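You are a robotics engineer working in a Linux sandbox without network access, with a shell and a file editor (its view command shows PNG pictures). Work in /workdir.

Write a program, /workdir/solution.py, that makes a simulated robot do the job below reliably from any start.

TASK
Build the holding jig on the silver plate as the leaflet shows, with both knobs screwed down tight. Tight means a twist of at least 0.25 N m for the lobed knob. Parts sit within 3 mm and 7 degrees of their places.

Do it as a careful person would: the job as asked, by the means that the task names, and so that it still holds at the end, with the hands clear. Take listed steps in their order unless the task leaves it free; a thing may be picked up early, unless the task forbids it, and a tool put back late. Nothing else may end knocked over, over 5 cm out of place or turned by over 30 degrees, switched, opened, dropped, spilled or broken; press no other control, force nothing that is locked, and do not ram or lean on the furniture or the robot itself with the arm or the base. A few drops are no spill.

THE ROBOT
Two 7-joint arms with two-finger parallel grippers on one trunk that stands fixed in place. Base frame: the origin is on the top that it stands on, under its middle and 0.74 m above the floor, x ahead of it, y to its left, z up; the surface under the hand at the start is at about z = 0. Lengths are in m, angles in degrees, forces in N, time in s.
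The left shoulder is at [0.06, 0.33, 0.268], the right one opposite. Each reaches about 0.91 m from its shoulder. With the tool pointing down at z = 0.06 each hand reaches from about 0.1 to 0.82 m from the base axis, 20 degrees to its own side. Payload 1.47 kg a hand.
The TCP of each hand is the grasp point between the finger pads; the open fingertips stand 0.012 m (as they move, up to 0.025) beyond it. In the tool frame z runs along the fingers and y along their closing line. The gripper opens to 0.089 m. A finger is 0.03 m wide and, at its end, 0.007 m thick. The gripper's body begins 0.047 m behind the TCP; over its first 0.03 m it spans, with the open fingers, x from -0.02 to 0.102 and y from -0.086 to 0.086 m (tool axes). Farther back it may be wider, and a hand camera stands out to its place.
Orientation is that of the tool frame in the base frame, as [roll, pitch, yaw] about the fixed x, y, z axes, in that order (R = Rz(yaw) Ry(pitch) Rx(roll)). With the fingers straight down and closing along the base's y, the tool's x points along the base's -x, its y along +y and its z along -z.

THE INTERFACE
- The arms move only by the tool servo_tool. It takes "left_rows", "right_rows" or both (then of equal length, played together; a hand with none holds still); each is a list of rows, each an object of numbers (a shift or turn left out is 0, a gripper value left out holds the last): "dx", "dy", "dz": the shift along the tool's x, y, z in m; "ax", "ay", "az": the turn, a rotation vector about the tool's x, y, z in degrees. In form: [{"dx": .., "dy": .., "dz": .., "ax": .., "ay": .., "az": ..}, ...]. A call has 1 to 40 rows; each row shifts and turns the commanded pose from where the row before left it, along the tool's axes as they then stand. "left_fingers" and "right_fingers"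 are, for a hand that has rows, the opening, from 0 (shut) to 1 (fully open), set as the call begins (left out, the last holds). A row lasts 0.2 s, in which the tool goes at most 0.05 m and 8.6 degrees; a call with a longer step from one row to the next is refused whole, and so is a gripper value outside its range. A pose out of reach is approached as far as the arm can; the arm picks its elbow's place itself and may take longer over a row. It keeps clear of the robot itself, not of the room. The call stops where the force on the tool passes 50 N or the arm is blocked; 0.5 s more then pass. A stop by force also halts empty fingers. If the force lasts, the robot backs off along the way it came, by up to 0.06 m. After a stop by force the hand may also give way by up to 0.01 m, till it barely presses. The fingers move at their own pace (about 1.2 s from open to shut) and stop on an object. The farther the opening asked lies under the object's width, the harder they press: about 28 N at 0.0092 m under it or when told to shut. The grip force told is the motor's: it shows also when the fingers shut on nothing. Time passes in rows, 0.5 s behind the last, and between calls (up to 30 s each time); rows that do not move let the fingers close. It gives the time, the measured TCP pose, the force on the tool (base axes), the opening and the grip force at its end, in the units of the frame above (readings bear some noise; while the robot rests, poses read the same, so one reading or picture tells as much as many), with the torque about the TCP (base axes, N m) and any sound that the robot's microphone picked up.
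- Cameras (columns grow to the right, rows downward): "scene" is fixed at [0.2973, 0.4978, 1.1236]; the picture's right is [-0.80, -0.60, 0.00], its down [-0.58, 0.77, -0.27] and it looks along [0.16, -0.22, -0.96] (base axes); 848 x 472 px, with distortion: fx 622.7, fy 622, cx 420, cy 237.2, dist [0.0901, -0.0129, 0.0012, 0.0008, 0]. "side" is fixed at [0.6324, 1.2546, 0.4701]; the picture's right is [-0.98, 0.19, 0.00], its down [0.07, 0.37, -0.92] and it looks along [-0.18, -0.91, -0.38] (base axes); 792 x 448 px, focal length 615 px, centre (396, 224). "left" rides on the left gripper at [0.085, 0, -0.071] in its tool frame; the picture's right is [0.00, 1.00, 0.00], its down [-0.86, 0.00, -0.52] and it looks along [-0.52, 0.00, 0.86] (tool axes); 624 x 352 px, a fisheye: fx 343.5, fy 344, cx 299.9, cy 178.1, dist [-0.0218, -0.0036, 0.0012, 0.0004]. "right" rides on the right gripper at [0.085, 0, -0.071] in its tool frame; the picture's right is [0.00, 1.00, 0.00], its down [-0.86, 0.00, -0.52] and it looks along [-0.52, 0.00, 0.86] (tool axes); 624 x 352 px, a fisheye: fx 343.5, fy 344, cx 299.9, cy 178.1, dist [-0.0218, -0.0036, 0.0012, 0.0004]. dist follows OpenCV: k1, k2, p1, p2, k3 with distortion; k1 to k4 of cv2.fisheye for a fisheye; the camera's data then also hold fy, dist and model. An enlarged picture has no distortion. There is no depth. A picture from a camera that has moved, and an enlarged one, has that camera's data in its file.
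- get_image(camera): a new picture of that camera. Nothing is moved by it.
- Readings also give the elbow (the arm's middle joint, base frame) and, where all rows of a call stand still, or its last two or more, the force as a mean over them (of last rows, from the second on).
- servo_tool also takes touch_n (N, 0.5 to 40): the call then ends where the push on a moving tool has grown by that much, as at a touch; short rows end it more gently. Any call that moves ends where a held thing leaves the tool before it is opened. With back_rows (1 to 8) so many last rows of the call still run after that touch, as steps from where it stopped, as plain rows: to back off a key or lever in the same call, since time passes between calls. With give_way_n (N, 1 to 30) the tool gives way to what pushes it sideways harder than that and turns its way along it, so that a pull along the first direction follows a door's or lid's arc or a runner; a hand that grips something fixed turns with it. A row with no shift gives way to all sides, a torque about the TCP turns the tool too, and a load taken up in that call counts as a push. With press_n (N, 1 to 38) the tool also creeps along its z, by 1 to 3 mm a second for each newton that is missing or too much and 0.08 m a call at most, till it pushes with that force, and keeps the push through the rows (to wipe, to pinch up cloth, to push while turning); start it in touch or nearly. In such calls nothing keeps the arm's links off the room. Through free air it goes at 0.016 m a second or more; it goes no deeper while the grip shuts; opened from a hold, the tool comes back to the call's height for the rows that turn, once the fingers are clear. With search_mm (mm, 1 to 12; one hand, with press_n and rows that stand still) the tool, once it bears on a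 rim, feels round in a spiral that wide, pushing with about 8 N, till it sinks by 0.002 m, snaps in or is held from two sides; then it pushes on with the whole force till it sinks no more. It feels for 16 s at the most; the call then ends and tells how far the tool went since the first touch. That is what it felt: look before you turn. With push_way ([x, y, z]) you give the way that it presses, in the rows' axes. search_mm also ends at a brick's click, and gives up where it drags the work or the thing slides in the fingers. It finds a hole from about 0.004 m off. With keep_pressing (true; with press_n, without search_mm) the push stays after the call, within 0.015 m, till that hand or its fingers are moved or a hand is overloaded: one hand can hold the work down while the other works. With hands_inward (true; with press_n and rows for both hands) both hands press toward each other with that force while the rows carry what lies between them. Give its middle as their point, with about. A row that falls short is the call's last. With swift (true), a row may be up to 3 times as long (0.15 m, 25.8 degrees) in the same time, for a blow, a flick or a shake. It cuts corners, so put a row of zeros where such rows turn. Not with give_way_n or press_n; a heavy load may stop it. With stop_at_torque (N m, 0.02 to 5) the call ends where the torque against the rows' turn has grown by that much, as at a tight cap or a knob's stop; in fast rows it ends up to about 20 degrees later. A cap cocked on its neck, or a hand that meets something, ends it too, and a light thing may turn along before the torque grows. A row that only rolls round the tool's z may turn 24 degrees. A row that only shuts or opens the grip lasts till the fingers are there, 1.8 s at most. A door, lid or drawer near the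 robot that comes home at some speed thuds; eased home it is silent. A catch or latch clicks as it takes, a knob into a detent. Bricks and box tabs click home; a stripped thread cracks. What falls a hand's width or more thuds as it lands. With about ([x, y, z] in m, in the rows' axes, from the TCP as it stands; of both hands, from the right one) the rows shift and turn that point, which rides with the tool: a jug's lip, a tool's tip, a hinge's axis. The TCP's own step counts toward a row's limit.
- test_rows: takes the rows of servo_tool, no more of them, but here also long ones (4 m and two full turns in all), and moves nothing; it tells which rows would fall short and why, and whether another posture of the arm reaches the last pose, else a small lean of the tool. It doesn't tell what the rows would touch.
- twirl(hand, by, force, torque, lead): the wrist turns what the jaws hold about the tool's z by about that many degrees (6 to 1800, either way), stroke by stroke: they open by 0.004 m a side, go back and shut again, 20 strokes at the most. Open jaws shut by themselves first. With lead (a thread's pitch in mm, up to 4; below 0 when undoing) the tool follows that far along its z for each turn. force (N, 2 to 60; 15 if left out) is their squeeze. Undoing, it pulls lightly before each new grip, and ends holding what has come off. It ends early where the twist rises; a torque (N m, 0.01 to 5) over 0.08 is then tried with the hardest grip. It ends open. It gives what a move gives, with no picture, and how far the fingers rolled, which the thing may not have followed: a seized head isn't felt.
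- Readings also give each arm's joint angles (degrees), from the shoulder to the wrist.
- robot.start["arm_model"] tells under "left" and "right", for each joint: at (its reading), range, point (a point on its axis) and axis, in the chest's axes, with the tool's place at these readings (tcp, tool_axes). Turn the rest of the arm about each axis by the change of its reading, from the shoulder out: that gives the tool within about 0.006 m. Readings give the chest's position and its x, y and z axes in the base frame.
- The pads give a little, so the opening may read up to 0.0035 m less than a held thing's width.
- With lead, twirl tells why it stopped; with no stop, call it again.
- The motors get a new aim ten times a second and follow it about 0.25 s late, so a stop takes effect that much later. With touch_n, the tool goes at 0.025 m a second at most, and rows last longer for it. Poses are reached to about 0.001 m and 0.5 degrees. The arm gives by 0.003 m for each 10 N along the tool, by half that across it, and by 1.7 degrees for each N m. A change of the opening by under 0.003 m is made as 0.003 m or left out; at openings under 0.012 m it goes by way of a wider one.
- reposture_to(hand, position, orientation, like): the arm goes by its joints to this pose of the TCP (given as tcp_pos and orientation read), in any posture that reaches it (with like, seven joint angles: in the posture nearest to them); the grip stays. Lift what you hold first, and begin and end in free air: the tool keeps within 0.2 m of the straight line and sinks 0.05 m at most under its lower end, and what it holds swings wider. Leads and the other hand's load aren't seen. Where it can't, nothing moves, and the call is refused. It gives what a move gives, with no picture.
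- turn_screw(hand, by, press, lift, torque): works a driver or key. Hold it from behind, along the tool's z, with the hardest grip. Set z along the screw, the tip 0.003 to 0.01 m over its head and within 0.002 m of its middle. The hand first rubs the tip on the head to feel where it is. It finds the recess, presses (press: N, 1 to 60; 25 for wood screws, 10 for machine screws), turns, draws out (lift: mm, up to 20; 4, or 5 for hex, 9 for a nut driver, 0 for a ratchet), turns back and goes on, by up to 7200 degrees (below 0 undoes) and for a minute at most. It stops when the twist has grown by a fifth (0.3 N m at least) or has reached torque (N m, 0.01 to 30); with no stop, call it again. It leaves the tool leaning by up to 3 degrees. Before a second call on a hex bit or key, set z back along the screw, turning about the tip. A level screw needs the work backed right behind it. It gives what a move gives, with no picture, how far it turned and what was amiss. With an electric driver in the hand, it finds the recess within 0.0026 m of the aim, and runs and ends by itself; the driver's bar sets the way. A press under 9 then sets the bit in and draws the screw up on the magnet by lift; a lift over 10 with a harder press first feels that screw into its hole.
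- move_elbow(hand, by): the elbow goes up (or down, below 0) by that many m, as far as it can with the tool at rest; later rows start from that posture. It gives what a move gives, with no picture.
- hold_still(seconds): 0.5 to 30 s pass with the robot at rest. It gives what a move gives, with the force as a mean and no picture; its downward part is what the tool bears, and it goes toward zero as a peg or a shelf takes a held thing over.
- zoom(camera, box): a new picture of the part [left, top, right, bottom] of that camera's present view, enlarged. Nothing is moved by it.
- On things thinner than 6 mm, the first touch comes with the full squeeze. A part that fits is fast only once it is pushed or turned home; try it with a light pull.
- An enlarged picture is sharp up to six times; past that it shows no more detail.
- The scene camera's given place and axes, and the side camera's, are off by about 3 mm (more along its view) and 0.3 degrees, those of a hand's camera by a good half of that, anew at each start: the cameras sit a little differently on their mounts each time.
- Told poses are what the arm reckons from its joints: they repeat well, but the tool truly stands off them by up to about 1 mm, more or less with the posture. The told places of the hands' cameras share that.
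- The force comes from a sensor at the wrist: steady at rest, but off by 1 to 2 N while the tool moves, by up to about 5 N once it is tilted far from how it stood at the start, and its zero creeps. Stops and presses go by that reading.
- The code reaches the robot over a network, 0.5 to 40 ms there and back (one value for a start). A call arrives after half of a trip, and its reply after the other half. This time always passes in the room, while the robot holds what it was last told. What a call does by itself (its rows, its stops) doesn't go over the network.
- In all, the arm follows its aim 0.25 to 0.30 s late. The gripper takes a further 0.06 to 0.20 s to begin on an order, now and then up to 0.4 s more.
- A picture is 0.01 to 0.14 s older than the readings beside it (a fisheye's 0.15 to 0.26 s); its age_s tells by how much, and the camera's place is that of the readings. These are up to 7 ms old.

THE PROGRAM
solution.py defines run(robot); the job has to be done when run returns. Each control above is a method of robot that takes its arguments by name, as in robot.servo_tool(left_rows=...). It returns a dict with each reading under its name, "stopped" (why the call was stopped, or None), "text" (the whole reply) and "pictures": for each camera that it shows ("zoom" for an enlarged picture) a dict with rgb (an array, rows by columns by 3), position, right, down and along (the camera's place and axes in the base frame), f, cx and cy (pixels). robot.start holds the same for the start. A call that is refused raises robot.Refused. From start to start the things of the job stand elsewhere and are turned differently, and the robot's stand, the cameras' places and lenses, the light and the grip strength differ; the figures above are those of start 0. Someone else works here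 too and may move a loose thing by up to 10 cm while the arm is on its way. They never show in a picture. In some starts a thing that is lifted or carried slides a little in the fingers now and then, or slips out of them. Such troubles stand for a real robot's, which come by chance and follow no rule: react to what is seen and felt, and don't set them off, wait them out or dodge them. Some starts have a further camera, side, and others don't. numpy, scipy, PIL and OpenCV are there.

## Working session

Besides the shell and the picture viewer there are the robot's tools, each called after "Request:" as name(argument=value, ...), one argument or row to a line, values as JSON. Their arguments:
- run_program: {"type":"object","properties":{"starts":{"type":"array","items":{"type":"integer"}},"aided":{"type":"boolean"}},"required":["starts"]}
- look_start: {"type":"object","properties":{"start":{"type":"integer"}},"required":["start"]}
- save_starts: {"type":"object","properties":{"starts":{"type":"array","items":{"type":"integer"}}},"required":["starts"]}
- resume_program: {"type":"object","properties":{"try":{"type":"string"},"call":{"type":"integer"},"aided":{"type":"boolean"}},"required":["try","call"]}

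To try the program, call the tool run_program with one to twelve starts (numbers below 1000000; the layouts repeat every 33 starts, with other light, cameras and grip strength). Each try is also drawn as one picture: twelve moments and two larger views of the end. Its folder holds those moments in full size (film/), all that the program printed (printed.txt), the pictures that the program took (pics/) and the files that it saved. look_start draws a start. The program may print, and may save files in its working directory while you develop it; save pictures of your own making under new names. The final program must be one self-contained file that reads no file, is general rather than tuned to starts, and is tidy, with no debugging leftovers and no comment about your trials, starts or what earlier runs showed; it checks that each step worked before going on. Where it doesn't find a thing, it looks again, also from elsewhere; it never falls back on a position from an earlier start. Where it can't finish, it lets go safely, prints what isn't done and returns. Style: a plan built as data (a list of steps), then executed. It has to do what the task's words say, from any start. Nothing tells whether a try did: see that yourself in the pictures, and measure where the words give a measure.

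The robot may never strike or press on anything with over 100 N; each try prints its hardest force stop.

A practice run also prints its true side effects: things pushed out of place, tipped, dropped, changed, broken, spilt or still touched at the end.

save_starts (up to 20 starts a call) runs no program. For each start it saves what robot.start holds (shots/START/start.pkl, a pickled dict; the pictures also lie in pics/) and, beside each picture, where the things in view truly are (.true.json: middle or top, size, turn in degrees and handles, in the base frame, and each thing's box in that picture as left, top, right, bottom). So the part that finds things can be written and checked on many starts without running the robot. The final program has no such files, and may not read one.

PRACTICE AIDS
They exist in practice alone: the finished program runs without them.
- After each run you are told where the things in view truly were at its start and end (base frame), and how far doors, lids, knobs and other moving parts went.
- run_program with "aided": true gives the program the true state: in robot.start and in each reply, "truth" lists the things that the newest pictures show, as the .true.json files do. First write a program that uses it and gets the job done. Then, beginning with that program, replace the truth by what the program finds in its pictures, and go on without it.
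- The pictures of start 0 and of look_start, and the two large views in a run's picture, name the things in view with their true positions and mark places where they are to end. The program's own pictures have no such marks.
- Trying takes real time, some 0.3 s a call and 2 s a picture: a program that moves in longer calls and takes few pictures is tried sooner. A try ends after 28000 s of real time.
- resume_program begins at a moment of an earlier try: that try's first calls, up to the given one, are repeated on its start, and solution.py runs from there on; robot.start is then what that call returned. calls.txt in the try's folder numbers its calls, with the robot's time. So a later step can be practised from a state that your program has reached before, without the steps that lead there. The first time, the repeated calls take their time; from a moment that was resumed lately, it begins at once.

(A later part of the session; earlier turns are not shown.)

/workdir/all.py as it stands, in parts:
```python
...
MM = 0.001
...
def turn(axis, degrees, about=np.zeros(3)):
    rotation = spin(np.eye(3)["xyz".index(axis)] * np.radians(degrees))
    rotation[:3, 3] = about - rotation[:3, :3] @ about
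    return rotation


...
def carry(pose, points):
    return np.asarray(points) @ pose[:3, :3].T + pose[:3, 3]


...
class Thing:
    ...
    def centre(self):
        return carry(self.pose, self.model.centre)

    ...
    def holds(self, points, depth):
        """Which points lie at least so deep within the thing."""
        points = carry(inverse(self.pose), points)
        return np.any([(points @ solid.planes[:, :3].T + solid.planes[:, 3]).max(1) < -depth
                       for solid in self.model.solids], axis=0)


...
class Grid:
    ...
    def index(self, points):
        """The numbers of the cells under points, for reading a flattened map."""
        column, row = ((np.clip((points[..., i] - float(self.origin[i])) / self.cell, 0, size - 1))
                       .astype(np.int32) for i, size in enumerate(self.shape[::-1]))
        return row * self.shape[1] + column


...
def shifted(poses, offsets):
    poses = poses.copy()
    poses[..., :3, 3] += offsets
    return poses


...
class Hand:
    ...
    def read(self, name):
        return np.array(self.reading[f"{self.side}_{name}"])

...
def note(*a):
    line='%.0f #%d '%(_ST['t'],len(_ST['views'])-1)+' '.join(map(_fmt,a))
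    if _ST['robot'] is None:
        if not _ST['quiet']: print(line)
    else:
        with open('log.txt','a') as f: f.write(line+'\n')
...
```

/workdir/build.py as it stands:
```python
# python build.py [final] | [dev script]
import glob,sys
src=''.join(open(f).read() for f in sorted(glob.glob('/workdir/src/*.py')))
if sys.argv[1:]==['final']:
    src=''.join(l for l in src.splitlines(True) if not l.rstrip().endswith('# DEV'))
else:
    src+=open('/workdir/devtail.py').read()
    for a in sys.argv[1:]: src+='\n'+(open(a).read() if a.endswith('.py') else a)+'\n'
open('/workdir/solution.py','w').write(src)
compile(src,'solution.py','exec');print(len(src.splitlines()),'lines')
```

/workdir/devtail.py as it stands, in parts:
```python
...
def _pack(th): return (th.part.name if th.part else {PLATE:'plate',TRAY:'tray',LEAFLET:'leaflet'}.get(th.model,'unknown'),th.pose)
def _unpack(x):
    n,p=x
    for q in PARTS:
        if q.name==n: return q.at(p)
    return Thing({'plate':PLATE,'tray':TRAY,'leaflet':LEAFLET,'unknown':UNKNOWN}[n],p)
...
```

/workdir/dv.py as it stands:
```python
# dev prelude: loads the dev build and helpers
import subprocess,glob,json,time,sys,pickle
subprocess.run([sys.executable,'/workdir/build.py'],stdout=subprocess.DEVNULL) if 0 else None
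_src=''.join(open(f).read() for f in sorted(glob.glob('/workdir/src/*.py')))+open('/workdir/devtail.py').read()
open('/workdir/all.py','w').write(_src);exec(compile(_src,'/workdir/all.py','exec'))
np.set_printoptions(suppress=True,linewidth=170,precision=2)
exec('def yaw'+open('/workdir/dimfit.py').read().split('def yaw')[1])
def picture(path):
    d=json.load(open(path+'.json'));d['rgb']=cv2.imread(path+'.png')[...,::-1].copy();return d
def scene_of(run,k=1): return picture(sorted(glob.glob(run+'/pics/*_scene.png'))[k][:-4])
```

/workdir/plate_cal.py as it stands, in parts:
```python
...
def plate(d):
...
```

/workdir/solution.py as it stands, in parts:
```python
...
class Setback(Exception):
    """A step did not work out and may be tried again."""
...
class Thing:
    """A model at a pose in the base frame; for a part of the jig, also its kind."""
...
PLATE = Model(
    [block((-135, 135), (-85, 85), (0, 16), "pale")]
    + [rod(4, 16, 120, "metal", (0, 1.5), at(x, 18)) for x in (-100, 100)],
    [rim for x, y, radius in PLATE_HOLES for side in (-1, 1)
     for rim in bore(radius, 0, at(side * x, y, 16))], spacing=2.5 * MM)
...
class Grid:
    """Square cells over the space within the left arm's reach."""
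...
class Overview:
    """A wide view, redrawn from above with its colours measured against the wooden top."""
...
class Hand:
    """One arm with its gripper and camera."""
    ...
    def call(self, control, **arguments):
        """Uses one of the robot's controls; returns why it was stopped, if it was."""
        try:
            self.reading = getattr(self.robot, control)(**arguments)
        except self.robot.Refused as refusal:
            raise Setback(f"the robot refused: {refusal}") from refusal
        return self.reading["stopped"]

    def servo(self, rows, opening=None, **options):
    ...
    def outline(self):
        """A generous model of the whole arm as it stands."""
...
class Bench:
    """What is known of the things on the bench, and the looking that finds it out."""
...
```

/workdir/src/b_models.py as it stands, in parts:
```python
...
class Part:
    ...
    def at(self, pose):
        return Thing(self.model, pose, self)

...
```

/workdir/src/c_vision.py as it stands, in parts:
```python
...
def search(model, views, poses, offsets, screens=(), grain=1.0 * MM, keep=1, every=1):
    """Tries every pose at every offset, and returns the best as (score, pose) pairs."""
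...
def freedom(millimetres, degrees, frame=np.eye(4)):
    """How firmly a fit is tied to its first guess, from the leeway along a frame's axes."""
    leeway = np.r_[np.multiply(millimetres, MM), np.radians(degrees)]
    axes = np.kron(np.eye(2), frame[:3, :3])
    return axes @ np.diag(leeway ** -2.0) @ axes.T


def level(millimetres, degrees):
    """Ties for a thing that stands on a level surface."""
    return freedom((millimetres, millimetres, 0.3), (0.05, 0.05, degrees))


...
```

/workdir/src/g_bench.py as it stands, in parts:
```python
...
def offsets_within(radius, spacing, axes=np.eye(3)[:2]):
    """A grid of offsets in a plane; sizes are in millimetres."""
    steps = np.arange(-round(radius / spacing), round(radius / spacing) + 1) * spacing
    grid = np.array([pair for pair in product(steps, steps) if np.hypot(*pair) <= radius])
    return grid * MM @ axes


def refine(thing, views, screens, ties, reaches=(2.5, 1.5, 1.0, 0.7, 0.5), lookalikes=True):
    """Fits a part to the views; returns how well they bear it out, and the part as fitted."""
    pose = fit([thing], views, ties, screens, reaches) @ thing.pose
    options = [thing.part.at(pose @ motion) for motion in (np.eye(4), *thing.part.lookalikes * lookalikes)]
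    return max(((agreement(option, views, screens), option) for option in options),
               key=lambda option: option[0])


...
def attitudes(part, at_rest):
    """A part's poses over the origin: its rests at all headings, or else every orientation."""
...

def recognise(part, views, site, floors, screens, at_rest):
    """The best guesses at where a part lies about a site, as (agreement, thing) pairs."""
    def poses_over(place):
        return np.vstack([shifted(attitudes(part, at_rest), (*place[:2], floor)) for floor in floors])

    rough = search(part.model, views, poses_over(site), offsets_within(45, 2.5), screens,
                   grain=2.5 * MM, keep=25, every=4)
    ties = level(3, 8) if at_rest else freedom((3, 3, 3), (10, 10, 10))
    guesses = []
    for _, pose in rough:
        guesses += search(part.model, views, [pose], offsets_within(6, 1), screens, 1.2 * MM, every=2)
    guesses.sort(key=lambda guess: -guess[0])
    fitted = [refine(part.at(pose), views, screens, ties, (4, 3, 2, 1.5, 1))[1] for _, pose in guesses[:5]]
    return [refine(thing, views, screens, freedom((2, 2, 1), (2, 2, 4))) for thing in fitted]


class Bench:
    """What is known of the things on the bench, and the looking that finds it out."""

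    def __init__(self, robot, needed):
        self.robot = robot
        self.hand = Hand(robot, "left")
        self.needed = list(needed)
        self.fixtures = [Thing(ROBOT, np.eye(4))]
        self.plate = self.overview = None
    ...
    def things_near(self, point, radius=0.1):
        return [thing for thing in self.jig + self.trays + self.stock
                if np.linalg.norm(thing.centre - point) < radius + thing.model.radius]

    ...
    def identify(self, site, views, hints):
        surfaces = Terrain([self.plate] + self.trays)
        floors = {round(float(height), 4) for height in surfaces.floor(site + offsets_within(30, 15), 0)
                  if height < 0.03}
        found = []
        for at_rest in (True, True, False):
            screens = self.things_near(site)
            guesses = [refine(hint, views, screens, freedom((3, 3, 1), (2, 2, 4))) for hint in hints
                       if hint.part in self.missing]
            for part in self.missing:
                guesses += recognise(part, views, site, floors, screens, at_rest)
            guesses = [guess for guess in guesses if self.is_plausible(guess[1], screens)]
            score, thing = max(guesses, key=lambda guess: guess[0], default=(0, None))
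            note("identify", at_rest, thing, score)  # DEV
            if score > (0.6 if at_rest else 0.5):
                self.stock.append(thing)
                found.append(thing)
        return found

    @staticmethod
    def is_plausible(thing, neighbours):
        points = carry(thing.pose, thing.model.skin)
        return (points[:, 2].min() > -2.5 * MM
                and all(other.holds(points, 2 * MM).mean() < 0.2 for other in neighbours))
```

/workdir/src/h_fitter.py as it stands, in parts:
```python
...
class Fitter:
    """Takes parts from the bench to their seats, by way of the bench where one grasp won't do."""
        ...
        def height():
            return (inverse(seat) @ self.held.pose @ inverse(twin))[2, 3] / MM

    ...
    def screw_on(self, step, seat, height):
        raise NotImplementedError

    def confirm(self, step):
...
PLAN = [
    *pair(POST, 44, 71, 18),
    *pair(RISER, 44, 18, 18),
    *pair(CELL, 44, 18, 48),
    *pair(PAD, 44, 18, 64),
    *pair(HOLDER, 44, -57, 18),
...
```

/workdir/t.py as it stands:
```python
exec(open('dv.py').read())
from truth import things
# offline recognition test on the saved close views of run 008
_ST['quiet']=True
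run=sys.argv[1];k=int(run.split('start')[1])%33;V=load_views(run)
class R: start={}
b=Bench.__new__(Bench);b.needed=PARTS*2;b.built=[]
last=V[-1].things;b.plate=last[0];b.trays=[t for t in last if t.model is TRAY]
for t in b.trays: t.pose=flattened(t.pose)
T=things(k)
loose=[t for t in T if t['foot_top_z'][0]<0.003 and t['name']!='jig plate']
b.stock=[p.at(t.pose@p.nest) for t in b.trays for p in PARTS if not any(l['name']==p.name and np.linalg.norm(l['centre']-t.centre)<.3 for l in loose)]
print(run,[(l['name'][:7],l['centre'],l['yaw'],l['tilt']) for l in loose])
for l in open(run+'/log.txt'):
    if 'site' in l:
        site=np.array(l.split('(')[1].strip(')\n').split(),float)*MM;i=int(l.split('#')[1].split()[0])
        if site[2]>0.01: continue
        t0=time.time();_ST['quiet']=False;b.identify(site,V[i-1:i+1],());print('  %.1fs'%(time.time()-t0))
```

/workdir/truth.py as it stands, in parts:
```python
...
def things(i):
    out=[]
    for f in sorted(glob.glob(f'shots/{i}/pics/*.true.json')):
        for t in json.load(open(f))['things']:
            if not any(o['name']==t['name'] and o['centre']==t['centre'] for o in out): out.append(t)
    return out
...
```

```bash
cd /workdir && cat truth.py; cat dimfit.py | sed -n '/def yaw/,$p'; python - <<'E'
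from truth import things
import numpy as np
np.set_printoptions(suppress=True,precision=3)
for k in range(20):
    T=things(k)
    loose=[t for t in T if t['foot_top_z'][0]<0.003 and t['name']!='jig plate']
    pl=[t for t in T if t['name']=='jig plate'][0]
    print(k,'plate',np.round(pl['centre'][:2]*1000),round(pl['yaw']),[(l['name'],tuple(np.round(np.array(l['centre'][:2])*1000).astype(int).tolist()),round(l['tilt'])) for l in loose])
E
ls runs | tail -30; ls v | tail -50
```

```text
import json,glob,pickle,numpy as np
def things(i):
    out=[]
    for f in sorted(glob.glob(f'shots/{i}/pics/*.true.json')):
        for t in json.load(open(f))['things']:
            if not any(o['name']==t['name'] and o['centre']==t['centre'] for o in out): out.append(t)
    return out
if __name__=='__main__':
  for i in range(20):
    s=pickle.load(open(f'shots/{i}/start.pkl','rb'))
    T=things(i)
    print('---',i,s['left_tcp_pos'],s['right_tcp_pos'],s['chest position'],list(s['pictures']), s['arm_model']['left']['point'][0],s['arm_model']['right']['point'][0])
    print('   ',' | '.join(f"{t['name'][:7]} {t['centre']} y{t['yaw']:.0f} t{t['tilt']}" for t in T if t['name'] in('jig plate','riser block','probe holder','load cell','stop post')))
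    names=set(t['name'] for t in T)
  print(names)
def yaw(T): return np.degrees(np.arctan2(T[1,0],T[0,0]))
def toolpose(s):
    T=shift(*s['tcp']);T[:3,:3]=s['R'];return T
def draw(view,things,up=2,box=None,gamma=0.6,screens=(),colour=(0,0,255)):
    im=(255*(view.picture['rgb'][...,::-1]/255.)**gamma).astype(np.uint8)
    if box is None:
        P=np.vstack([view.project(carry(t.pose,t.model.corners)) for t in things]);c=(P.min(0)+P.max(0))/2;h=(P.max(0)-P.min(0)).max()/2*1.15
        box=(c[0]-h,c[1]-h,c[0]+h,c[1]+h)
    size=up if up>20 else int((box[2]-box[0])*up);k=size/(box[2]-box[0])
    M=np.array([[k,0,(0.5-box[0])*k-0.5],[0,k,(0.5-box[1])*k-0.5]])
    im=cv2.warpAffine(im,M,(size,int((box[3]-box[1])*k)),flags=cv2.INTER_CUBIC)
    for t in things:
        e=visible_edges(t.model,t.pose,view,[o for o in things if o is not t]+list(screens))
        for p,o,w in zip((e.pixels-box[:2])*k-0.5,e.outline,e.weights):
            cv2.circle(im,(int(p[0]*16),int(p[1]*16)),14,colour if o else (0,255,0),-1,cv2.LINE_AA,4)
    return im
def sheet(ims,cols,out):
    h=max(i.shape[0] for i in ims);w=max(i.shape[1] for i in ims)
    M=np.zeros(((len(ims)+cols-1)//cols*h,cols*w,3),np.uint8)
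    for k,i in enumerate(ims): M[k//cols*h:k//cols*h+i.shape[0],k%cols*w:k%cols*w+i.shape[1]]=i
    cv2.imwrite(out,M)
def P6(x): return nudge(np.eye(4),np.zeros(3),np.r_[np.asarray(x[:3])*MM,np.radians(x[3:])])
def bundle(build,D,free,obs,nuis,reaches=(1.5,1,.7,.5,.4),verbose=True,dprior=2.0):
    """obs: list of (view, posefn(x)->pose of model relative to the view's given camera); nuis: sigma vector"""
    D=dict(D);D0=dict(D);x=np.zeros(len(nuis));nuis=np.array(nuis,float)
    for reach in reaches:
        M=build(D);meas=[]
        for v,fn in obs:
            e=visible_edges(M,fn(x),v);off,cl=find_edges(v,e,reach*MM)
            meas.append((M.seg[0][e.index],e.pixels+off[:,None]*e.normals,e.weights*cl,v.pixels_per_metre(e.points.mean(0))*MM if len(off) else 1))
        def res(M,x):
            out=[]
            for (v,fn),(k,pix,w,dens) in zip(obs,meas):
                T=fn(x);a=carry(T,M.seg[1][k]);b=carry(T,M.seg[2][k])
                if v.picture.get('model')=='fisheye':
                    ts=np.linspace(0,1,21);c=v.project(a[:,None]+ts[None,:,None]*(b-a)[:,None]);j=np.linalg.norm((c[:,1:]+c[:,:-1])/2-pix[:,None],axis=2).argmin(1);r=np.arange(len(j));a,b=c[r,j],c[r,j+1]
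                else: a,b=v.project(a),v.project(b)
                t=unit(b-a);out.append(((pix-a)[:,0]*t[:,1]-(pix-a)[:,1]*t[:,0])/dens)
            return np.concatenate(out)
        w=np.concatenate([m[2] for m in meas]);r0=res(M,x);J=[]
        for k in free: J.append((res(build({**D,k:D[k]+.02}),x)-r0)/.02)
        for i in range(len(x)):
            y=x.copy();y[i]+=.01;J.append((res(M,y)-r0)/.01)
        J=np.array(J).T;pr=np.r_[np.full(len(free),dprior),nuis]**-2.;cur=np.r_[[D[k]-D0[k] for k in free],x];st=np.zeros(len(cur))
        for it in range(8):
            W=w/(1+((r0+J@st)/(.35*reach))**2)**2/.3**2
            H=J.T*W@J+np.diag(pr);st=np.linalg.solve(H,-J.T*W@r0-pr*cur)
        for k,s in zip(free,st):D[k]+=s
        x=x+st[len(free):]
    sd=np.sqrt(np.diag(np.linalg.inv(H)))
    if verbose: print(' '.join(f'{k}={D[k]:.2f}({s:.2f})' for k,s in zip(free,sd)),'rms %.3f'%np.sqrt(np.sum(W*(r0+J@st)**2)/W.sum()))
    return D,x
def seen_by(v,X): 
    "motion of the world that stands for camera error X (in camera axes)"
    return v.pose@inverse(X)@inverse(v.pose)
0 plate [0. 0. 0. ... 0. 0. 0.] -135 [('riser block', (687, 341), 0), ('load cell', (725, 416), 0), ('probe holder', (831, 449), 110), ('riser block', (263, -71), 0), ('load cell', (362, 18), 0), ('probe holder', (305, -63), 110)]
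1 plate [0. 0. 0. ... 0. 0. 0.] -135 [('riser block', (800, 450), 0), ('probe holder', (695, 401), 110), ('riser block', (349, 46), 0), ('probe holder', (262, -25), 53)]
2 plate [0. 0. 0. ... 0. 0. 0.] -135 [('riser block', (677, 339), 0), ('load cell', (742, 443), 0), ('probe holder', (861, 481), 110), ('riser block', (296, -41), 0), ('probe holder', (344, 57), 68)]
3 plate [0. 0. 0. ... 0. 0. 0.] 136 [('riser block', (676, 358), 0), ('probe holder', (730, 446), 110), ('riser block', (230, -87), 0), ('load cell', (373, 22), 0), ('probe holder', (312, -8), 110)]
4 plate [0. 0. 0. ... 0. 0. 0.] -135 [('riser block', (700, 354), 0), ('riser block', (255, -59), 0), ('probe holder', (280, -20), 50)]
5 plate [0. 0. 0. ... 0. 0. 0.] -55 [('riser block', (718, 375), 0), ('probe holder', (755, 405), 110), ('riser block', (269, -31), 0), ('load cell', (327, 3), 0), ('probe holder', (403, 79), 110)]
6 plate [0. 0. 0. ... 0. 0. 0.] -135 [('riser block', (764, 424), 0), ('riser block', (230, -86), 0), ('probe holder', (398, -16), 110)]
7 plate [0. 0. 0. ... 0. 0. 0.] -135 [('riser block', (795, 463), 0), ('probe holder', (712, 448), 57), ('riser block', (341, 18), 0), ('load cell', (274, -45), 0), ('probe holder', (452, 95), 110)]
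8 plate [0. 0. 0. ... 0. 0. 0.] -135 [('riser block', (689, 383), 0), ('riser block', (324, -8), 0), ('load cell', (268, -36), 0)]
9 plate [0. 0. 0. ... 0. 0. 0.] -135 [('riser block', (731, 417), 0), ('load cell', (681, 373), 0), ('probe holder', (824, 412), 110), ('riser block', (301, -47), 0), ('load cell', (364, 9), 0)]
10 plate [0. 0. 0. ... 0. 0. 0.] -135 [('riser block', (714, 385), 0), ('load cell', (762, 414), 0), ('riser block', (307, -37), 0), ('load cell', (364, 32), 0)]
11 plate [0. 0. 0. ... 0. 0. 0.] -135 [('riser block', (713, 405), 0), ('probe holder', (806, 431), 110), ('riser block', (257, -52), 0), ('probe holder', (345, 60), 60)]
12 plate [0. 0. 0. ... 0. 0. 0.] -135 [('riser block', (692, 384), 0), ('probe holder', (834, 421), 110), ('riser block', (340, 18), 0), ('load cell', (305, -23), 0)]
13 plate [1. 0. 1. ... 0. 1. 0.] 140 [('load cell', (794, 439), 0), ('riser block', (235, -69), 0), ('probe holder', (379, -17), 110)]
14 plate [0. 0. 0. ... 0. 0. 0.] -135 [('riser block', (712, 373), 0), ('load cell', (337, 33), 0), ('probe holder', (319, -62), 110)]
15 plate [0. 0. 0. ... 0. 0. 0.] -135 [('riser block', (759, 409), 0), ('load cell', (665, 350), 0), ('riser block', (320, -24), 0), ('load cell', (356, 52), 0), ('probe holder', (271, -24), 110)]
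16 plate [0. 0. 0. ... 0. 0. 0.] -135 [('riser block', (802, 460), 0), ('probe holder', (634, 348), 110), ('riser block', (274, -59), 0), ('load cell', (358, 10), 0)]
17 plate [0. 0. 0. ... 0. 0. 0.] -135 [('load cell', (717, 406), 0), ('probe holder', (837, 428), 110), ('riser block', (269, -70), 0), ('load cell', (289, -9), 0)]
18 plate [0. 0. 0. ... 0. 0. 0.] -135 [('load cell', (764, 431), 0), ('probe holder', (761, 478), 110), ('riser block', (364, 47), 0), ('load cell', (253, -74), 0), ('probe holder', (297, -43), 110)]
19 plate [0. 0. 0. ... 0. 0. 0.] -135 [('riser block', (766, 412), 0), ('load cell', (699, 379), 0), ('probe holder', (804, 533), 110), ('load cell', (251, -63), 0), ('probe holder', (384, -3), 110)]
003_start0
004_start1
004_start14
004_start19
004_start4
005_start12
006_start17
007_start1
007_start13
007_start16
007_start3
007_start5
007_start7
007_start8
008_start33
008_start34
008_start35
008_start36
008_start37
008_start38
008_start40
008_start44
008_start46
008_start49
008_start51
008_start52
009_start34
009_start37
009_start40
009_start49
1.txt
2.txt
a.png
b.png
m1.png
m2.png
z1.png
z2.png
```

```bash
cd /workdir && python - <<'E'
import re
s=open('src/g_bench.py').read()
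old=s[s.index('def recognise('):s.index('class Bench:')]
new='''def recognise(part, views, site, floors, screens, at_rest):
    """The best guesses at where a part lies about a site, as (agreement, thing) pairs."""
    poses = np.vstack([shifted(attitudes(part, at_rest), (*site[:2], floor)) for floor in floors])
    offsets = offsets_within(45, 2.5)
    for other in screens:
        if other.part and other.centre[2] < max(floors) + 0.03:
            offsets = offsets[np.linalg.norm((site + offsets - other.centre)[:, :2], axis=1) > 0.022]
    guesses = []
    for _, pose in search(part.model, views, poses, offsets, grain=2.5 * MM, keep=30, every=4):
        near = [turn("z", angle, carry(pose, part.model.centre)) @ pose for angle in (0, -5, 5)]
        guesses += search(part.model, views, near, offsets_within(6, 1), screens, 1.2 * MM, every=2)
    guesses.sort(key=lambda guess: -guess[0])
    ties = level(3, 8) if at_rest else freedom((3, 3, 3), (10, 10, 10))
    fitted = [refine(part.at(pose), views, screens, ties, (4, 3, 2, 1.5, 1))[1] for _, pose in guesses[:5]]
    return [refine(thing, views, screens, freedom((2, 2, 1), (2, 2, 4))) for thing in fitted]


'''
s=s.replace(old,new)
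old=s[s.index('        found = []\n        for at_rest'):]
new='''        found = []
        for at_rest in (True, False):
            while self.missing:
                screens = self.things_near(site)
                guesses = [refine(hint, views, screens, freedom((3, 3, 1), (2, 2, 4))) for hint in hints
                           if hint.part in self.missing]
                for part in self.missing:
                    guesses += recognise(part, views, site, floors, screens, at_rest)
                guesses = [guess for guess in guesses if self.is_plausible(guess[1], screens)]
                score, thing = max(guesses, key=lambda guess: guess[0], default=(0, None))
                note("identify", at_rest, thing, score)  # DEV
                if score < (0.6 if at_rest else 0.5):
                    break
                self.stock.append(thing)
                found.append(thing)
        return found

    @staticmethod
    def is_plausible(thing, neighbours):
        """Whether a thing keeps out of the bench and out of other things."""
        points = carry(thing.pose, thing.model.skin)
        core = thing.centre + 0.7 * (points - thing.centre)
        return (points[:, 2].min() > -2.5 * MM
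                and all(other.holds(core, 0).mean() < 0.1 for other in neighbours))
'''
s=s.replace(old,new)
open('src/g_bench.py','w').write(s)
E
for r in 009_start34 009_start37; do python t.py runs/$r > v/$r.txt 2>&1 & done; wait; cat v/009_start34.txt v/009_start37.txt
```

```text
runs/009_start34 [('riser b', [0.8, 0.45, 0.021], 41.0, 0), ('probe h', [0.695, 0.401, 0.017], 136.0, 110), ('riser b', [0.349, 0.046, 0.021], -38.0, 0), ('probe h', [0.262, -0.025, 0.024], -179.0, 53)]
0 #-1 identify True riser block[348.2 46.7 18.5 y143.2 t0.5] 0.79
0 #-1 identify True None 0
0 #-1 identify False None 0
  13.8s
0 #-1 identify True probe holder[262.1 -14.5 22.6 y-175.1 t34.1] 0.48
0 #-1 identify False probe holder[261.0 -24.7 22.6 y-178.3 t53.4] 0.82
0 #-1 identify False None 0
  17.6s
0 #-1 identify True probe holder[693.2 403.7 15.7 y134.7 t110.6] 0.65
0 #-1 identify True None 0
0 #-1 identify False None 0
  7.7s
0 #-1 identify True riser block[799.5 450.1 18.5 y41.0 t0.2] 0.88
  1.5s
runs/009_start37 [('riser b', [0.7, 0.354, 0.021], 155.0, 0), ('riser b', [0.255, -0.059, 0.021], 55.0, 0), ('probe h', [0.28, -0.02, 0.024], -79.0, 50)]
0 #-1 identify True riser block[255.2 -58.7 19.1 y54.3 t0.4] 0.78
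0 #-1 identify True probe holder[273.5 -24.7 22.5 y-78.3 t33.4] 0.46
0 #-1 identify False probe holder[280.1 -19.9 22.6 y-79.1 t49.9] 0.78
0 #-1 identify False None 0
  16.4s
0 #-1 identify True riser block[700.3 352.4 19.3 y154.9 t0.3] 0.78
  1.5s
```

```bash
cd /workdir && python - <<'E'
s=open('src/h_fitter.py').read()
s=s.replace('''        raise NotImplementedError
''','''        hand, part = self.hand, step.part
        note("knob touch", height(), hand.read("force"))  # DEV
        hand.servo([{"az": 15}] * 8, press_n=4)
        note("knob started", height(), hand.read("force"), hand.read("moment"))  # DEV
        for _ in range(5):
            stopped = hand.call("twirl", hand=hand.side, by=1800, torque=0.4, lead=part.pitch)
            note("twirl", height(), hand.read("force"), hand.read("moment"), stopped, hand.reading["text"][:600])  # DEV
            if stopped:
                break
''')
open('src/h_fitter.py','w').write(s)
open('devtail.py','a').write('''
_fit_part=Fitter.fit_part
def _fit_part2(self,step):
    b=self.bench;n=PLAN.index(step)
    note('=== STEP',n,step.side,step.part.name)
    if _ST['robot'] is not None:
        with open('state%d.pkl'%n,'wb') as f: _pickle.dump(dict(t=_ST['t'],n=n,plate=b.plate.pose,trays=[_pack(x) for x in b.trays],leaflets=[_pack(x) for x in b.leaflets],stock=[_pack(x) for x in b.stock],strangers=[_pack(x) for x in b.strangers],mount=b.hand.mount_error,mask=cv2.imencode('.png',b.overview.bench)[1].tobytes()),f)
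    if n>=_ST.get('stop',99): raise Setback('dev stop')
    return _fit_part(self,step)
Fitter.fit_part=_fit_part2
def _resume(robot,blob):
    import base64
    s=_pickle.loads(base64.b64decode(blob))
    def stow(b):
        b.fixtures.append(Hand(robot,'right').outline())
    def survey(b):
        Bench.survey=old
        b.plate=Thing(PLATE,s['plate'])
        for k in ('trays','leaflets','stock','strangers'): setattr(b,k,[_unpack(x) for x in s[k]])
        b.hand.mount_error=s['mount'];b.built=[(st.part,st.seat) for st in PLAN[:s['n']]]
        b.overview=Overview.__new__(Overview);b.overview.grid=Grid(4*MM);b.overview.bench=cv2.imdecode(np.frombuffer(s['mask'],np.uint8),0)
    old=Bench.survey;Bench.survey=survey;Bench.stow_right_arm=stow
    fp=Fitter.fit_part
    Fitter.fit_part=lambda self,step: fp(self,step) if PLAN.index(step)>=s['n'] else None
    _run(robot)
_run=run
''')
open('resume.py','w').write('''# python resume.py RUN STEP [STOP] : builds solution.py to resume at a step; prints the call number
import sys,base64,pickle,subprocess,re
run,n=sys.argv[1],int(sys.argv[2]);raw=open(f'runs/{run}/state{n}.pkl','rb').read();t=pickle.loads(raw)['t']
code="def run(robot): _resume(robot,%r)\\n"%base64.b64encode(raw).decode()
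if len(sys.argv)>3: code+="_ST['stop']=%d\\n"%int(sys.argv[3])
open('x_resume.py','w').write(code);subprocess.run([sys.executable,'build.py','x_resume.py']+sys.argv[4:])
print('t',t)
for l in open(f'runs/{run}/calls.txt'):
    if '%.1f'%t in l: print(l[:150].rstrip())
''')
E
head -5 runs/009_start34/calls.txt | cut -c1-200; python build.py
```

```text
1 3.8 s servo_tool
2 7.3 s servo_tool
3 7.3 s get_image
4 18.2 s servo_tool
5 18.2 s get_image
1962 lines
```

Request:
run_program(
  starts=[41],
  aided=true,
)

```text
start 41: the program crashed; ended at 73 s after 27 calls; force stops 0; side effects: none; picture: runs/010_start41/film.png
truly, at the start (base frame, m): jig plate middle [0.419, 0.303, 0.06], turned -135.0 degrees; riser block middle [0.689, 0.383, 0.021], turned 32.0 degrees; load cell middle [0.629, 0.53, 0.029], turned -133.0 degrees; rest pad middle [0.517, 0.503, 0.029], turned -133.0 degrees; probe holder middle [0.669, 0.478, 0.037], turned -133.0 degrees; touch probe middle [0.587, 0.484, 0.041], turned -133.0 degrees; stop post middle [0.546, 0.44, 0.047], turned -133.0 degrees; clamp tower middle [0.731, 0.543, 0.057], turned -133.0 degrees; clamp arm middle [0.687, 0.593, 0.032], turned -133.0 degrees; brass washer middle [0.636, 0.633, 0.032], turned -133.0 degrees; riser block middle [0.324, -0.008, 0.021], turned 30.0 degrees; load cell middle [0.268, -0.036, 0.016], turned -64.0 degrees; rest pad middle [0.101, 0.069, 0.029], turned -135.0 degrees; probe holder middle [0.252, 0.037, 0.037], turned -135.0 degrees; touch probe middle [0.17, 0.047, 0.041], turned -135.0 degrees; stop post middle [0.127, 0.004, 0.047], turned -135.0 degrees
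truly, at the end (base frame, m): jig plate middle [0.419, 0.303, 0.06], turned -135.0 degrees; riser block middle [0.689, 0.383, 0.021], turned 32.0 degrees; load cell middle [0.629, 0.53, 0.029], turned -133.0 degrees; rest pad middle [0.517, 0.503, 0.029], turned -133.0 degrees; probe holder middle [0.669, 0.478, 0.037], turned -133.0 degrees; touch probe middle [0.587, 0.484, 0.041], turned -133.0 degrees; stop post middle [0.546, 0.44, 0.047], turned -133.0 degrees; clamp tower middle [0.731, 0.543, 0.057], turned -133.0 degrees; clamp arm middle [0.687, 0.593, 0.032], turned -133.0 degrees; brass washer middle [0.636, 0.633, 0.032], turned -133.0 degrees; riser block middle [0.324, -0.008, 0.021], turned 30.0 degrees; load cell middle [0.268, -0.036, 0.016], turned -64.0 degrees; rest pad middle [0.101, 0.069, 0.029], turned -135.0 degrees; probe holder middle [0.252, 0.037, 0.037], turned -135.0 degrees; touch probe middle [0.17, 0.047, 0.041], turned -135.0 degrees; stop post middle [0.127, 0.004, 0.047], turned -135.0 degrees
Traceback (most recent call last):
  File "solution.py", line 1869, in run
    fitter.fit_part(steps[0])
    ~~~~~~~~~~~~~~~^^^^^^^^^^
  File "solution.py", line 1945, in _fit_part2
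    return _fit_part(self,step)
  File "solution.py", line 1582, in fit_part
    self.fetch(step)
    ~~~~~~~~~~^^^^^^
  File "solution.py", line 1652, in fetch
    self.pick(thing, Hold(part, inverse(grasps.poses[best]), grasps.widths[best], grasps.openings[best]))
    ~~~~~~~~~^^^^^^^^^^^^^^^^^^^^^^^^^^^^^^^^^^^^^^^^^^^^^^^^^^^^^^^^^^^^^^^^^^^^^^^^^^^^^^^^^^^^^^^^^^^^
  File "solution.py", line 1693, in pick
    self.track(thing)
    ~~~~~~~~~~^^^^^^^
  File "solution.py", line 1680, in track
    score, found = options[options[1][0] > options[0][0] + 0.03]
                   ~~~~~~~^^^^^^^^^^^^^^^^^^^^^^^^^^^^^^^^^^^^^^
TypeError: list indices must be integers or slices, not numpy.bool
```

```bash
cd /workdir && sed -i 's/score, found = options\[options\[1\]\[0\] > options\[0\]\[0\] + 0.03\]/score, found = options[1] if options[1][0] > options[0][0] + 0.03 else options[0]/' src/h_fitter.py && cat runs/010_start41/log.txt && python resume.py 010_start41 0
```

```text
8 #-1 locate [0.9, 0.32]
8 #-1 locate [0.33, 0.42]
8 #-1 locate [0.93, 0.66]
8 #-1 locate [0.35, 0.34]
8 #-1 locate [0.55, 0.34]
8 #-1 locate [0.42, 0.59]
8 #-1 locate [0.25, 0.23]
19 #-1 follow 4.70 0.68
19 #0 calibrate -130 0.89
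23 #1 calibrate -45 0.87
27 #2 calibrate 45 0.90
31 #3 calibrate 130 0.79
31 #3 mount (1.57 -0.34 -3.60) (-0.07 0.20 0.04) rest 0.27 thing[418.1 302.8 60.0 y-135.1 t0.0]
37 #4 nest stop post[126.9 5.7 47.5 y-135.1 t0.0] 0.74
37 #4 nest riser block[189.6 -22.4 31.8 y-45.0 t0.0] 0.21
37 #4 nest load cell[213.7 92.9 28.9 y-135.1 t0.0] 0.02
37 #4 nest rest pad[100.6 69.8 28.8 y-135.2 t0.0] 0.90
37 #4 nest probe holder[251.0 38.1 37.5 y-134.9 t0.0] 0.71
37 #4 nest touch probe[169.4 47.9 41.3 y-135.1 t0.0] 0.66
37 #4 nest clamp tower[315.6 100.7 57.2 y-134.9 t0.0] 0.70
37 #4 nest clamp arm[274.1 152.9 32.3 y-135.2 t0.0] 0.46
37 #4 nest brass washer[224.6 193.8 32.5 y-135.1 t0.0] 0.49
37 #4 nest lobed knob[163.1 131.8 33.2 y-105.4 t0.0] 0.73
42 #4 follow 2.36 0.25
42 #5 nest stop post[545.7 440.8 47.5 y-132.5 t0.0] 0.59
42 #5 nest riser block[607.9 415.3 31.8 y-132.8 t0.0] 0.20
42 #5 nest load cell[628.7 531.3 28.9 y-132.6 t0.0] 0.48
42 #5 nest rest pad[516.9 503.8 28.9 y-132.6 t0.0] 0.87
42 #5 nest probe holder[668.3 478.8 37.5 y-133.0 t0.0] 0.74
42 #5 nest touch probe[586.3 484.9 41.3 y-132.6 t0.0] 0.67
42 #5 nest clamp tower[729.5 543.8 57.1 y-130.8 t0.0] 0.74
42 #5 nest clamp arm[686.4 593.7 32.3 y-132.4 t0.0] 0.63
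42 #5 nest brass washer[636.3 633.1 32.4 y-132.6 t0.0] 0.44
42 #5 nest lobed knob[576.3 568.5 33.3 y-102.5 t0.0] 0.75
48 #5 follow 1.58 0.32
51 #7 identify True load cell[268.0 -35.5 15.5 y1.7 t0.4] 0.80
51 #7 identify True riser block[323.4 -8.1 20.3 y-150.2 t0.6] 0.78
51 #7 identify True None 0
51 #7 identify False None 0
68 #9 identify True riser block[689.1 382.9 20.0 y32.3 t0.3] 0.87
68 #9 === STEP 0 left stop post
68 #9 fetch stop post[545.7 440.8 47.5 y-132.5 t0.0] 3.85 grasp (-0.00 0.00 55.48) 0.00
1965 lines
t 68.4
24 68.4 s servo_tool
25 68.4 s zoom
```

Request:
resume_program(
  try="010_start41",
  call=25,
  aided=true,
)

```text
start 41: the program crashed; ended at 273 s after 108 calls; force stops 0; side effects: none; picture: runs/011_start41/film.png
truly, at the start (base frame, m): jig plate middle [0.419, 0.303, 0.06], turned -135.0 degrees; riser block middle [0.689, 0.383, 0.021], turned 32.0 degrees; load cell middle [0.629, 0.53, 0.029], turned -133.0 degrees; rest pad middle [0.517, 0.503, 0.029], turned -133.0 degrees; probe holder middle [0.669, 0.478, 0.037], turned -133.0 degrees; touch probe middle [0.587, 0.484, 0.041], turned -133.0 degrees; stop post middle [0.546, 0.44, 0.047], turned -133.0 degrees; clamp tower middle [0.731, 0.543, 0.057], turned -133.0 degrees; clamp arm middle [0.687, 0.593, 0.032], turned -133.0 degrees; brass washer middle [0.636, 0.633, 0.032], turned -133.0 degrees; riser block middle [0.324, -0.008, 0.021], turned 30.0 degrees; load cell middle [0.268, -0.036, 0.016], turned -64.0 degrees; rest pad middle [0.101, 0.069, 0.029], turned -135.0 degrees; probe holder middle [0.252, 0.037, 0.037], turned -135.0 degrees; touch probe middle [0.17, 0.047, 0.041], turned -135.0 degrees; stop post middle [0.127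, 0.004, 0.047], turned -135.0 degrees
truly, at the end (base frame, m): jig plate middle [0.419, 0.303, 0.06], turned -135.0 degrees; riser block middle [0.463, 0.321, 0.028], turned -135.0 degrees; load cell middle [0.463, 0.321, 0.055], turned -120.0 degrees; rest pad middle [0.463, 0.321, 0.07], turned -89.0 degrees; probe holder middle [0.669, 0.478, 0.037], turned -133.0 degrees; touch probe middle [0.587, 0.484, 0.041], turned -133.0 degrees; stop post middle [0.5, 0.284, 0.043], turned -88.0 degrees; clamp tower middle [0.731, 0.543, 0.057], turned -133.0 degrees; clamp arm middle [0.687, 0.593, 0.032], turned -133.0 degrees; brass washer middle [0.636, 0.633, 0.032], turned -133.0 degrees; riser block middle [0.401, 0.259, 0.028], turned 45.0 degrees; load cell middle [0.401, 0.259, 0.055], turned -21.0 degrees; rest pad middle [0.101, 0.069, 0.029], turned -135.0 degrees; probe holder middle [0.252, 0.037, 0.037], turned -135.0 degrees; touch probe middle [0.17, 0.047, 0.041], turned -135.0 degrees; stop post middle [0.438, 0.222, 0.043], turned -31.0 degrees
^^^^^^^^^^^^^^^^^^^^^^^^^^^^^^^^^^^^^^^^^^^^^^^^^^^^^^^^^^^^^^^^^^^^^^^^^^^^^^^^^^^^^^^^^^^^^^^^^^^^^^^^^^^^^^^^^^^^^^^^^^^^^^^^^^^^^^^^^^^^^^^^^^^^^^^^^^^^^^^^^^^^^^^^^^^^^^^^^^^^^^^^^^^^^^^^^^^^^^^^^^^^^^^^^^^^^^^^^^^^^^^^^^^^^^^^^^^^^^^^^^^^^^^^^^^^^^^^^^^^^^^^^^^^^^^^^^^^^^^^^^^^^^^^^^^^^^^^^^^^^^^^^^^^^^^^^^^^^^^^^^^^^^^^^^^^^^^^^^^^^^^^^^^^^^^^^^^^^^^^^^^^^^^^^^^^^^^^^^^^^^^^^^^^^^^^^^^^^^^^^^^^^^^^^^^^^^^^^^^^^^^^^^^^^^^^^^^^^^^^^^^^^^^^^^^^^^^^^^^^^^^^^^^^^^^^^^^^^^^^^^^^^^^^^^^^^^^^^^^^^^^^^^^^^^^^^^^^^^^^^^^^^^^^^^^^^^^^^^^^^^^^^^^^^^^^^^^^^^^^^^^^^^^^^^^^^^^^^^^^^^^^^^^^^^^^^^^^^^^^^^^^^^^^^^^^^^^^^^^^^^^^^^^^^^^^^^^^^^^^^^^^^^^^^^^^^^^^^^^^^^^^^^^^^^^^^^^^^^^^^^^^^^^^^^^^^^^^^^^^^^^^^^^^^^^^^^^^^^^^^^^^^^^^^^^^^^^^^^^^^^^^^^^^^^^^^^^^^^^^^^^^^^^^^^^^^^^^^^^^^^^^^^^^^^^^^^^^^^^^^^^^^^^^^^^^^^^^^^^^^^^^^^^^^^^^^^^^^^^^^^^^^^^^^^^^^^^^^^^^^^^^^^^^^^^^^^^^^^^^^^^^^^^^^^^^^^^^^^^^^^^^^^^^^^^^^^^^^^^^^^^^^^^^^^^^^^^^^^^^^^^^^^^^^^^^^^^^^^^^^^^^^^^^^^^^^^^^^^^^^^^^^^^^^^^^^^^^^^^^^^^^^^^^^^^^^^^^^^^^^^^^^^^^^^^^^^^^^^^^^^^^^^^^^^^^^^^^^^^^^^^^^^^^^^^^^^^^^^^^^^^^^^^^^^^^^^^^^^^^^^^^^^^^^^^^^^^^^^^^^^^^^^^^^^^^^^^^^^^^^^^^^^^^^^^^^^^^^^^^^^^^^^^^^^^^^^^^^^^^^^^^^^^^^^^^^^^^^^^^^^^^^^^^^^^^^^^^^^^^^^^^^^^^^^^^^^^^^^^^^^^^^^^^^^^^^^^^^^^^^^^^^^^^^^^^^^^^^^^^^^^^^^^^^^^^^^^^^^^^^^^^^^^^^^^^^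^^^^^^^^^^^^^^^^^^^^^^^^^^^^^^^^^^^^^^^^^^^^^^^^^^^^^^^^^^^^^^^^^^^^^^^^^^^^^^^^^^^^^^^^^^^^^^^^^^^^^^^^^^^^^^^^^^^^^^^^^^^^^^^^^^^^^^^^^^^^^^^^^^^^^^^^^^^^^^^^^^^^^^^^^^^^^^^^^^^^^^^^^^^^^^^^^^^^^^^^^^^^^^^^^^^^^^^^^^^^^^^^^^^^^^^^^^^^^^^^^^^^^^^^^^^^^^^^^^^^^^^^^^^^^^^^^^^^^^^^^^^^^^^^^^^^^^^^^^^^^^^^^^^^^^^^^^^^^^^^^^^^^^^^^^^^^^^^^^^^^^^^^^^^^^^^^^^^^^^^^^^^^^^^^^^^^^^^^^^^^^^^^^^^^^^^^^^^^^^^^^^^^^^^^^^^^^^^^^^^^^^^^^^^^^^^^^^^^^^^^^^^^^^^^^^^^^^^^^^^^^^^^^^^^^^^^^^^^^^^^^^^^^^^^^^^^^^^^^^^^^^^^^^^^^^^^^^^^^^^^^^^^^^^^^^
  File "solution.py", line 1961, in _resume
    _run(robot)
    ~~~~^^^^^^^
  File "solution.py", line 1874, in run
    bench.park()
    ~~~~~~~~~~^^
  File "solution.py", line 1393, in park
    self.travel(PARKED, FULL_OPENING)
    ~~~~~~~~~~~^^^^^^^^^^^^^^^^^^^^^^
  File "solution.py", line 1372, in travel
    hand.follow(route(hand.pose, hand.read("joint angles")[6], goal, self.terrain(), points), opening)
                ~~~~~^^^^^^^^^^^^^^^^^^^^^^^^^^^^^^^^^^^^^^^^^^^^^^^^^^^^^^^^^^^^^^^^^^^^^^^
  File "solution.py", line 1119, in route
    raise Setback("there is no free way for the arm")
<run_path>.Setback: there is no free way for the arm
```

```bash
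cd /workdir && sed -i 's|code="def run(robot): _resume(robot,%r)\\n"%|code="_BLOB=%r\\ndef run(robot): _resume(robot,_BLOB)\\n"%|' resume.py && grep code= resume.py && cut -c1-190 runs/011_start41/log.txt | head -90; cat runs/011_start41/printed.txt | head -5 | cut -c1-300
```

```text
code="_BLOB=%r\ndef run(robot): _resume(robot,_BLOB)\n"%base64.b64encode(raw).decode()
0 #-1 === STEP 0 left stop post
0 #-1 fetch stop post[545.7 440.8 47.5 y-132.5 t0.0] 3.85 grasp (-0.00 0.00 55.48) 0.00
72 #0 track stop post[546.5 439.7 47.6 y-178.9 t0.2] 0.80 (1.27 1.35)
77 #0 grip 14.80 15 (0.09 -0.61 0.06) (-0.30 -0.10 0.20)
79 #0 deliver True 0.00
81 #1 sight (0.14 0.35 -0.13) 0.77
81 #1 hold 0.66 (0.12 -0.09 0.21) 0.72 slid 0.68 (1.05 -0.03 -0.78) 1.14
84 #1 felt 0.48 (-1.10 -0.10 3.20)
85 #1 pressed 0.38 (-4.00 0.10 9.50)
90 #1 follow 1.84 0.22
90 #2 sight (-0.16 0.09 -0.00) 0.82
90 #2 confirm 0.74 (-0.67 -0.10 -0.01) 0.18
90 #2 === STEP 1 right stop post
90 #2 fetch stop post[126.9 5.7 47.5 y-135.1 t0.0] 6.50 grasp (-9.48 0.00 43.10) 30.00
97 #3 track stop post[127.8 4.3 47.6 y165.4 t0.2] 0.80 (1.60 0.54)
102 #3 grip 14.80 15 (-0.14 -0.07 0.22) (-0.10 -0.10 -0.20)
104 #3 deliver True 0.88
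114 #4 sight (0.83 0.46 0.05) 0.75
114 #4 hold 0.69 (-0.10 0.00 0.19) 0.58 slid 0.72 (-2.56 0.36 3.86) 1.75
117 #4 felt 0.26 (-0.10 0.00 0.20)
118 #4 pressed 0.23 (-5.90 1.20 17.20)
123 #4 follow 2.30 0.46
123 #5 sight (0.49 -0.09 -0.32) 0.49
123 #5 confirm 0.71 (-0.70 -0.09 0.12) 0.16
123 #5 === STEP 2 left riser block
123 #5 fetch riser block[689.1 382.9 20.0 y32.3 t0.3] 5.80 grasp (-0.00 -13.84 31.78) 20.00
127 #6 track riser block[689.6 382.4 19.5 y-147.6 t0.2] 0.92 (0.88 0.21)
132 #6 grip 36.00 36 (0.25 0.26 -0.45) (-0.40 -0.50 0.10)
134 #6 deliver True 0.99
140 #6 follow 1.68 0.20
140 #7 sight (0.68 0.11 0.35) 0.24
140 #7 hold 0.76 (-1.24 -0.25 -0.60) 0.37 slid 0.73 (-4.06 0.12 1.53) 0.81
144 #7 felt -0.51 (0.00 0.00 0.40)
145 #7 pressed -0.56 (-5.20 0.60 13.40)
149 #7 follow 2.73 0.48
149 #8 sight (0.67 0.21 0.22) 0.32
149 #8 confirm 0.92 (-0.14 -0.38 -0.74) 0.70
149 #8 === STEP 3 right riser block
149 #8 fetch riser block[323.4 -8.1 20.3 y-150.2 t0.6] 6.04 grasp (-0.00 -13.84 31.78) 20.00
153 #9 track riser block[323.6 -7.4 19.9 y30.1 t0.1] 0.94 (0.76 0.64)
158 #9 grip 36.00 36 (-0.61 -0.72 -0.07) (0.40 -0.30 0.30)
160 #9 deliver True 0.99
164 #10 sight (1.24 -0.05 0.34) 0.18
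164 #10 hold 0.83 (-0.11 -0.25 0.05) 0.40 slid 0.83 (-0.34 -0.23 0.25) 0.45
166 #10 felt 8.01 (-1.00 0.10 1.50)
169 #10 searched -0.85 (-1.10 -0.10 2.00)
170 #10 pressed -0.85 (-5.10 1.20 12.70)
174 #11 sight (1.04 -0.13 0.26) 0.00
174 #11 confirm 0.91 (0.07 -0.44 -0.87) 0.41
174 #11 === STEP 4 left load cell
174 #11 fetch load cell[628.7 531.3 28.9 y-132.6 t0.0] 4.19 grasp (-0.00 0.00 26.94) 0.00
180 #12 track load cell[629.7 530.5 28.9 y166.9 t0.2] 0.81 (1.36 0.50)
184 #12 grip 31.60 32 (-0.01 -0.42 -0.25) (-0.20 -0.40 0.40)
186 #12 deliver True 0.00
190 #12 follow 1.77 0.52
190 #13 sight (0.53 0.05 -0.32) 0.43
190 #13 hold 0.82 (0.33 -0.06 -0.28) 0.35 slid 0.62 (0.70 -0.03 0.59) 13.42
193 #13 felt 0.91 (-0.20 -0.10 1.00)
194 #13 pressed 0.91 (-3.90 -0.10 9.60)
198 #14 sight (0.76 0.26 -0.20) 0.31
198 #14 confirm 0.88 (-0.38 0.15 0.94) 0.31
198 #14 === STEP 5 right load cell
198 #14 fetch load cell[268.0 -35.5 15.5 y1.7 t0.4] 4.78 grasp (-0.00 0.00 26.94) 0.00
203 #15 track load cell[268.0 -36.0 15.6 y121.4 t0.4] 0.83 (0.50 0.26)
208 #15 grip 31.60 32 (-1.10 -0.37 -0.07) (-0.30 -0.10 0.80)
210 #15 deliver True 0.02
214 #16 sight (0.52 0.16 -0.25) 0.52
214 #16 hold 0.83 (0.21 -0.27 -0.44) 0.63 slid 0.61 (0.29 0.03 0.07) 33.99
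217 #16 felt 0.91 (-1.20 0.00 3.90)
218 #16 pressed 0.81 (-4.20 0.80 11.40)
222 #17 sight (1.04 0.38 -0.13) 0.51
222 #17 confirm 0.87 (-0.20 0.96 0.89) 0.38
222 #17 === STEP 6 left rest pad
222 #17 fetch rest pad[516.9 503.8 28.9 y-132.6 t0.0] 4.72 grasp (-0.00 0.00 26.38) 0.00
227 #18 track rest pad[517.3 503.3 29.0 y-148.3 t0.1] 0.86 (0.62 0.66)
232 #18 grip 40.00 40 (0.53 -0.40 -0.98) (-0.50 -0.20 0.60)
234 #18 deliver True 0.00
237 #19 sight (1.02 0.33 -0.16) 0.21
237 #19 hold 0.73 (0.12 -0.02 0.44) 0.02 slid 0.73 (-0.08 -0.02 0.67) 0.36
240 #19 felt -0.47 (-1.00 0.30 2.50)
241 #19 pressed -0.57 (-3.60 0.20 9.30)
245 #20 sight (0.33 0.01 -0.12) 0.61
245 #20 confirm 0.90 (-0.41 0.30 -0.61) 0.12
245 #20 === STEP 7 right rest pad
245 #20 SETBACK rest pad no rest pad can be grasped
247 #20 SETBACK rest pad no rest pad can be grasped
249 #20 SETBACK rest pad no rest pad can be grasped
251 #20 SETBACK rest pad no rest pad can be grasped
253 #20 SETBACK rest pad no rest pad can be grasped
255 #20 SETBACK rest pad no rest pad can be grasped
Stopped: the part could not be seated.
Not done: right rest pad, left probe holder, right probe holder, left touch probe, right touch probe, left clamp tower, right clamp tower, left clamp arm, right clamp arm, left brass washer, right brass washer, left lobed knob, right lobed knob
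Traceback (most recent call last):
```

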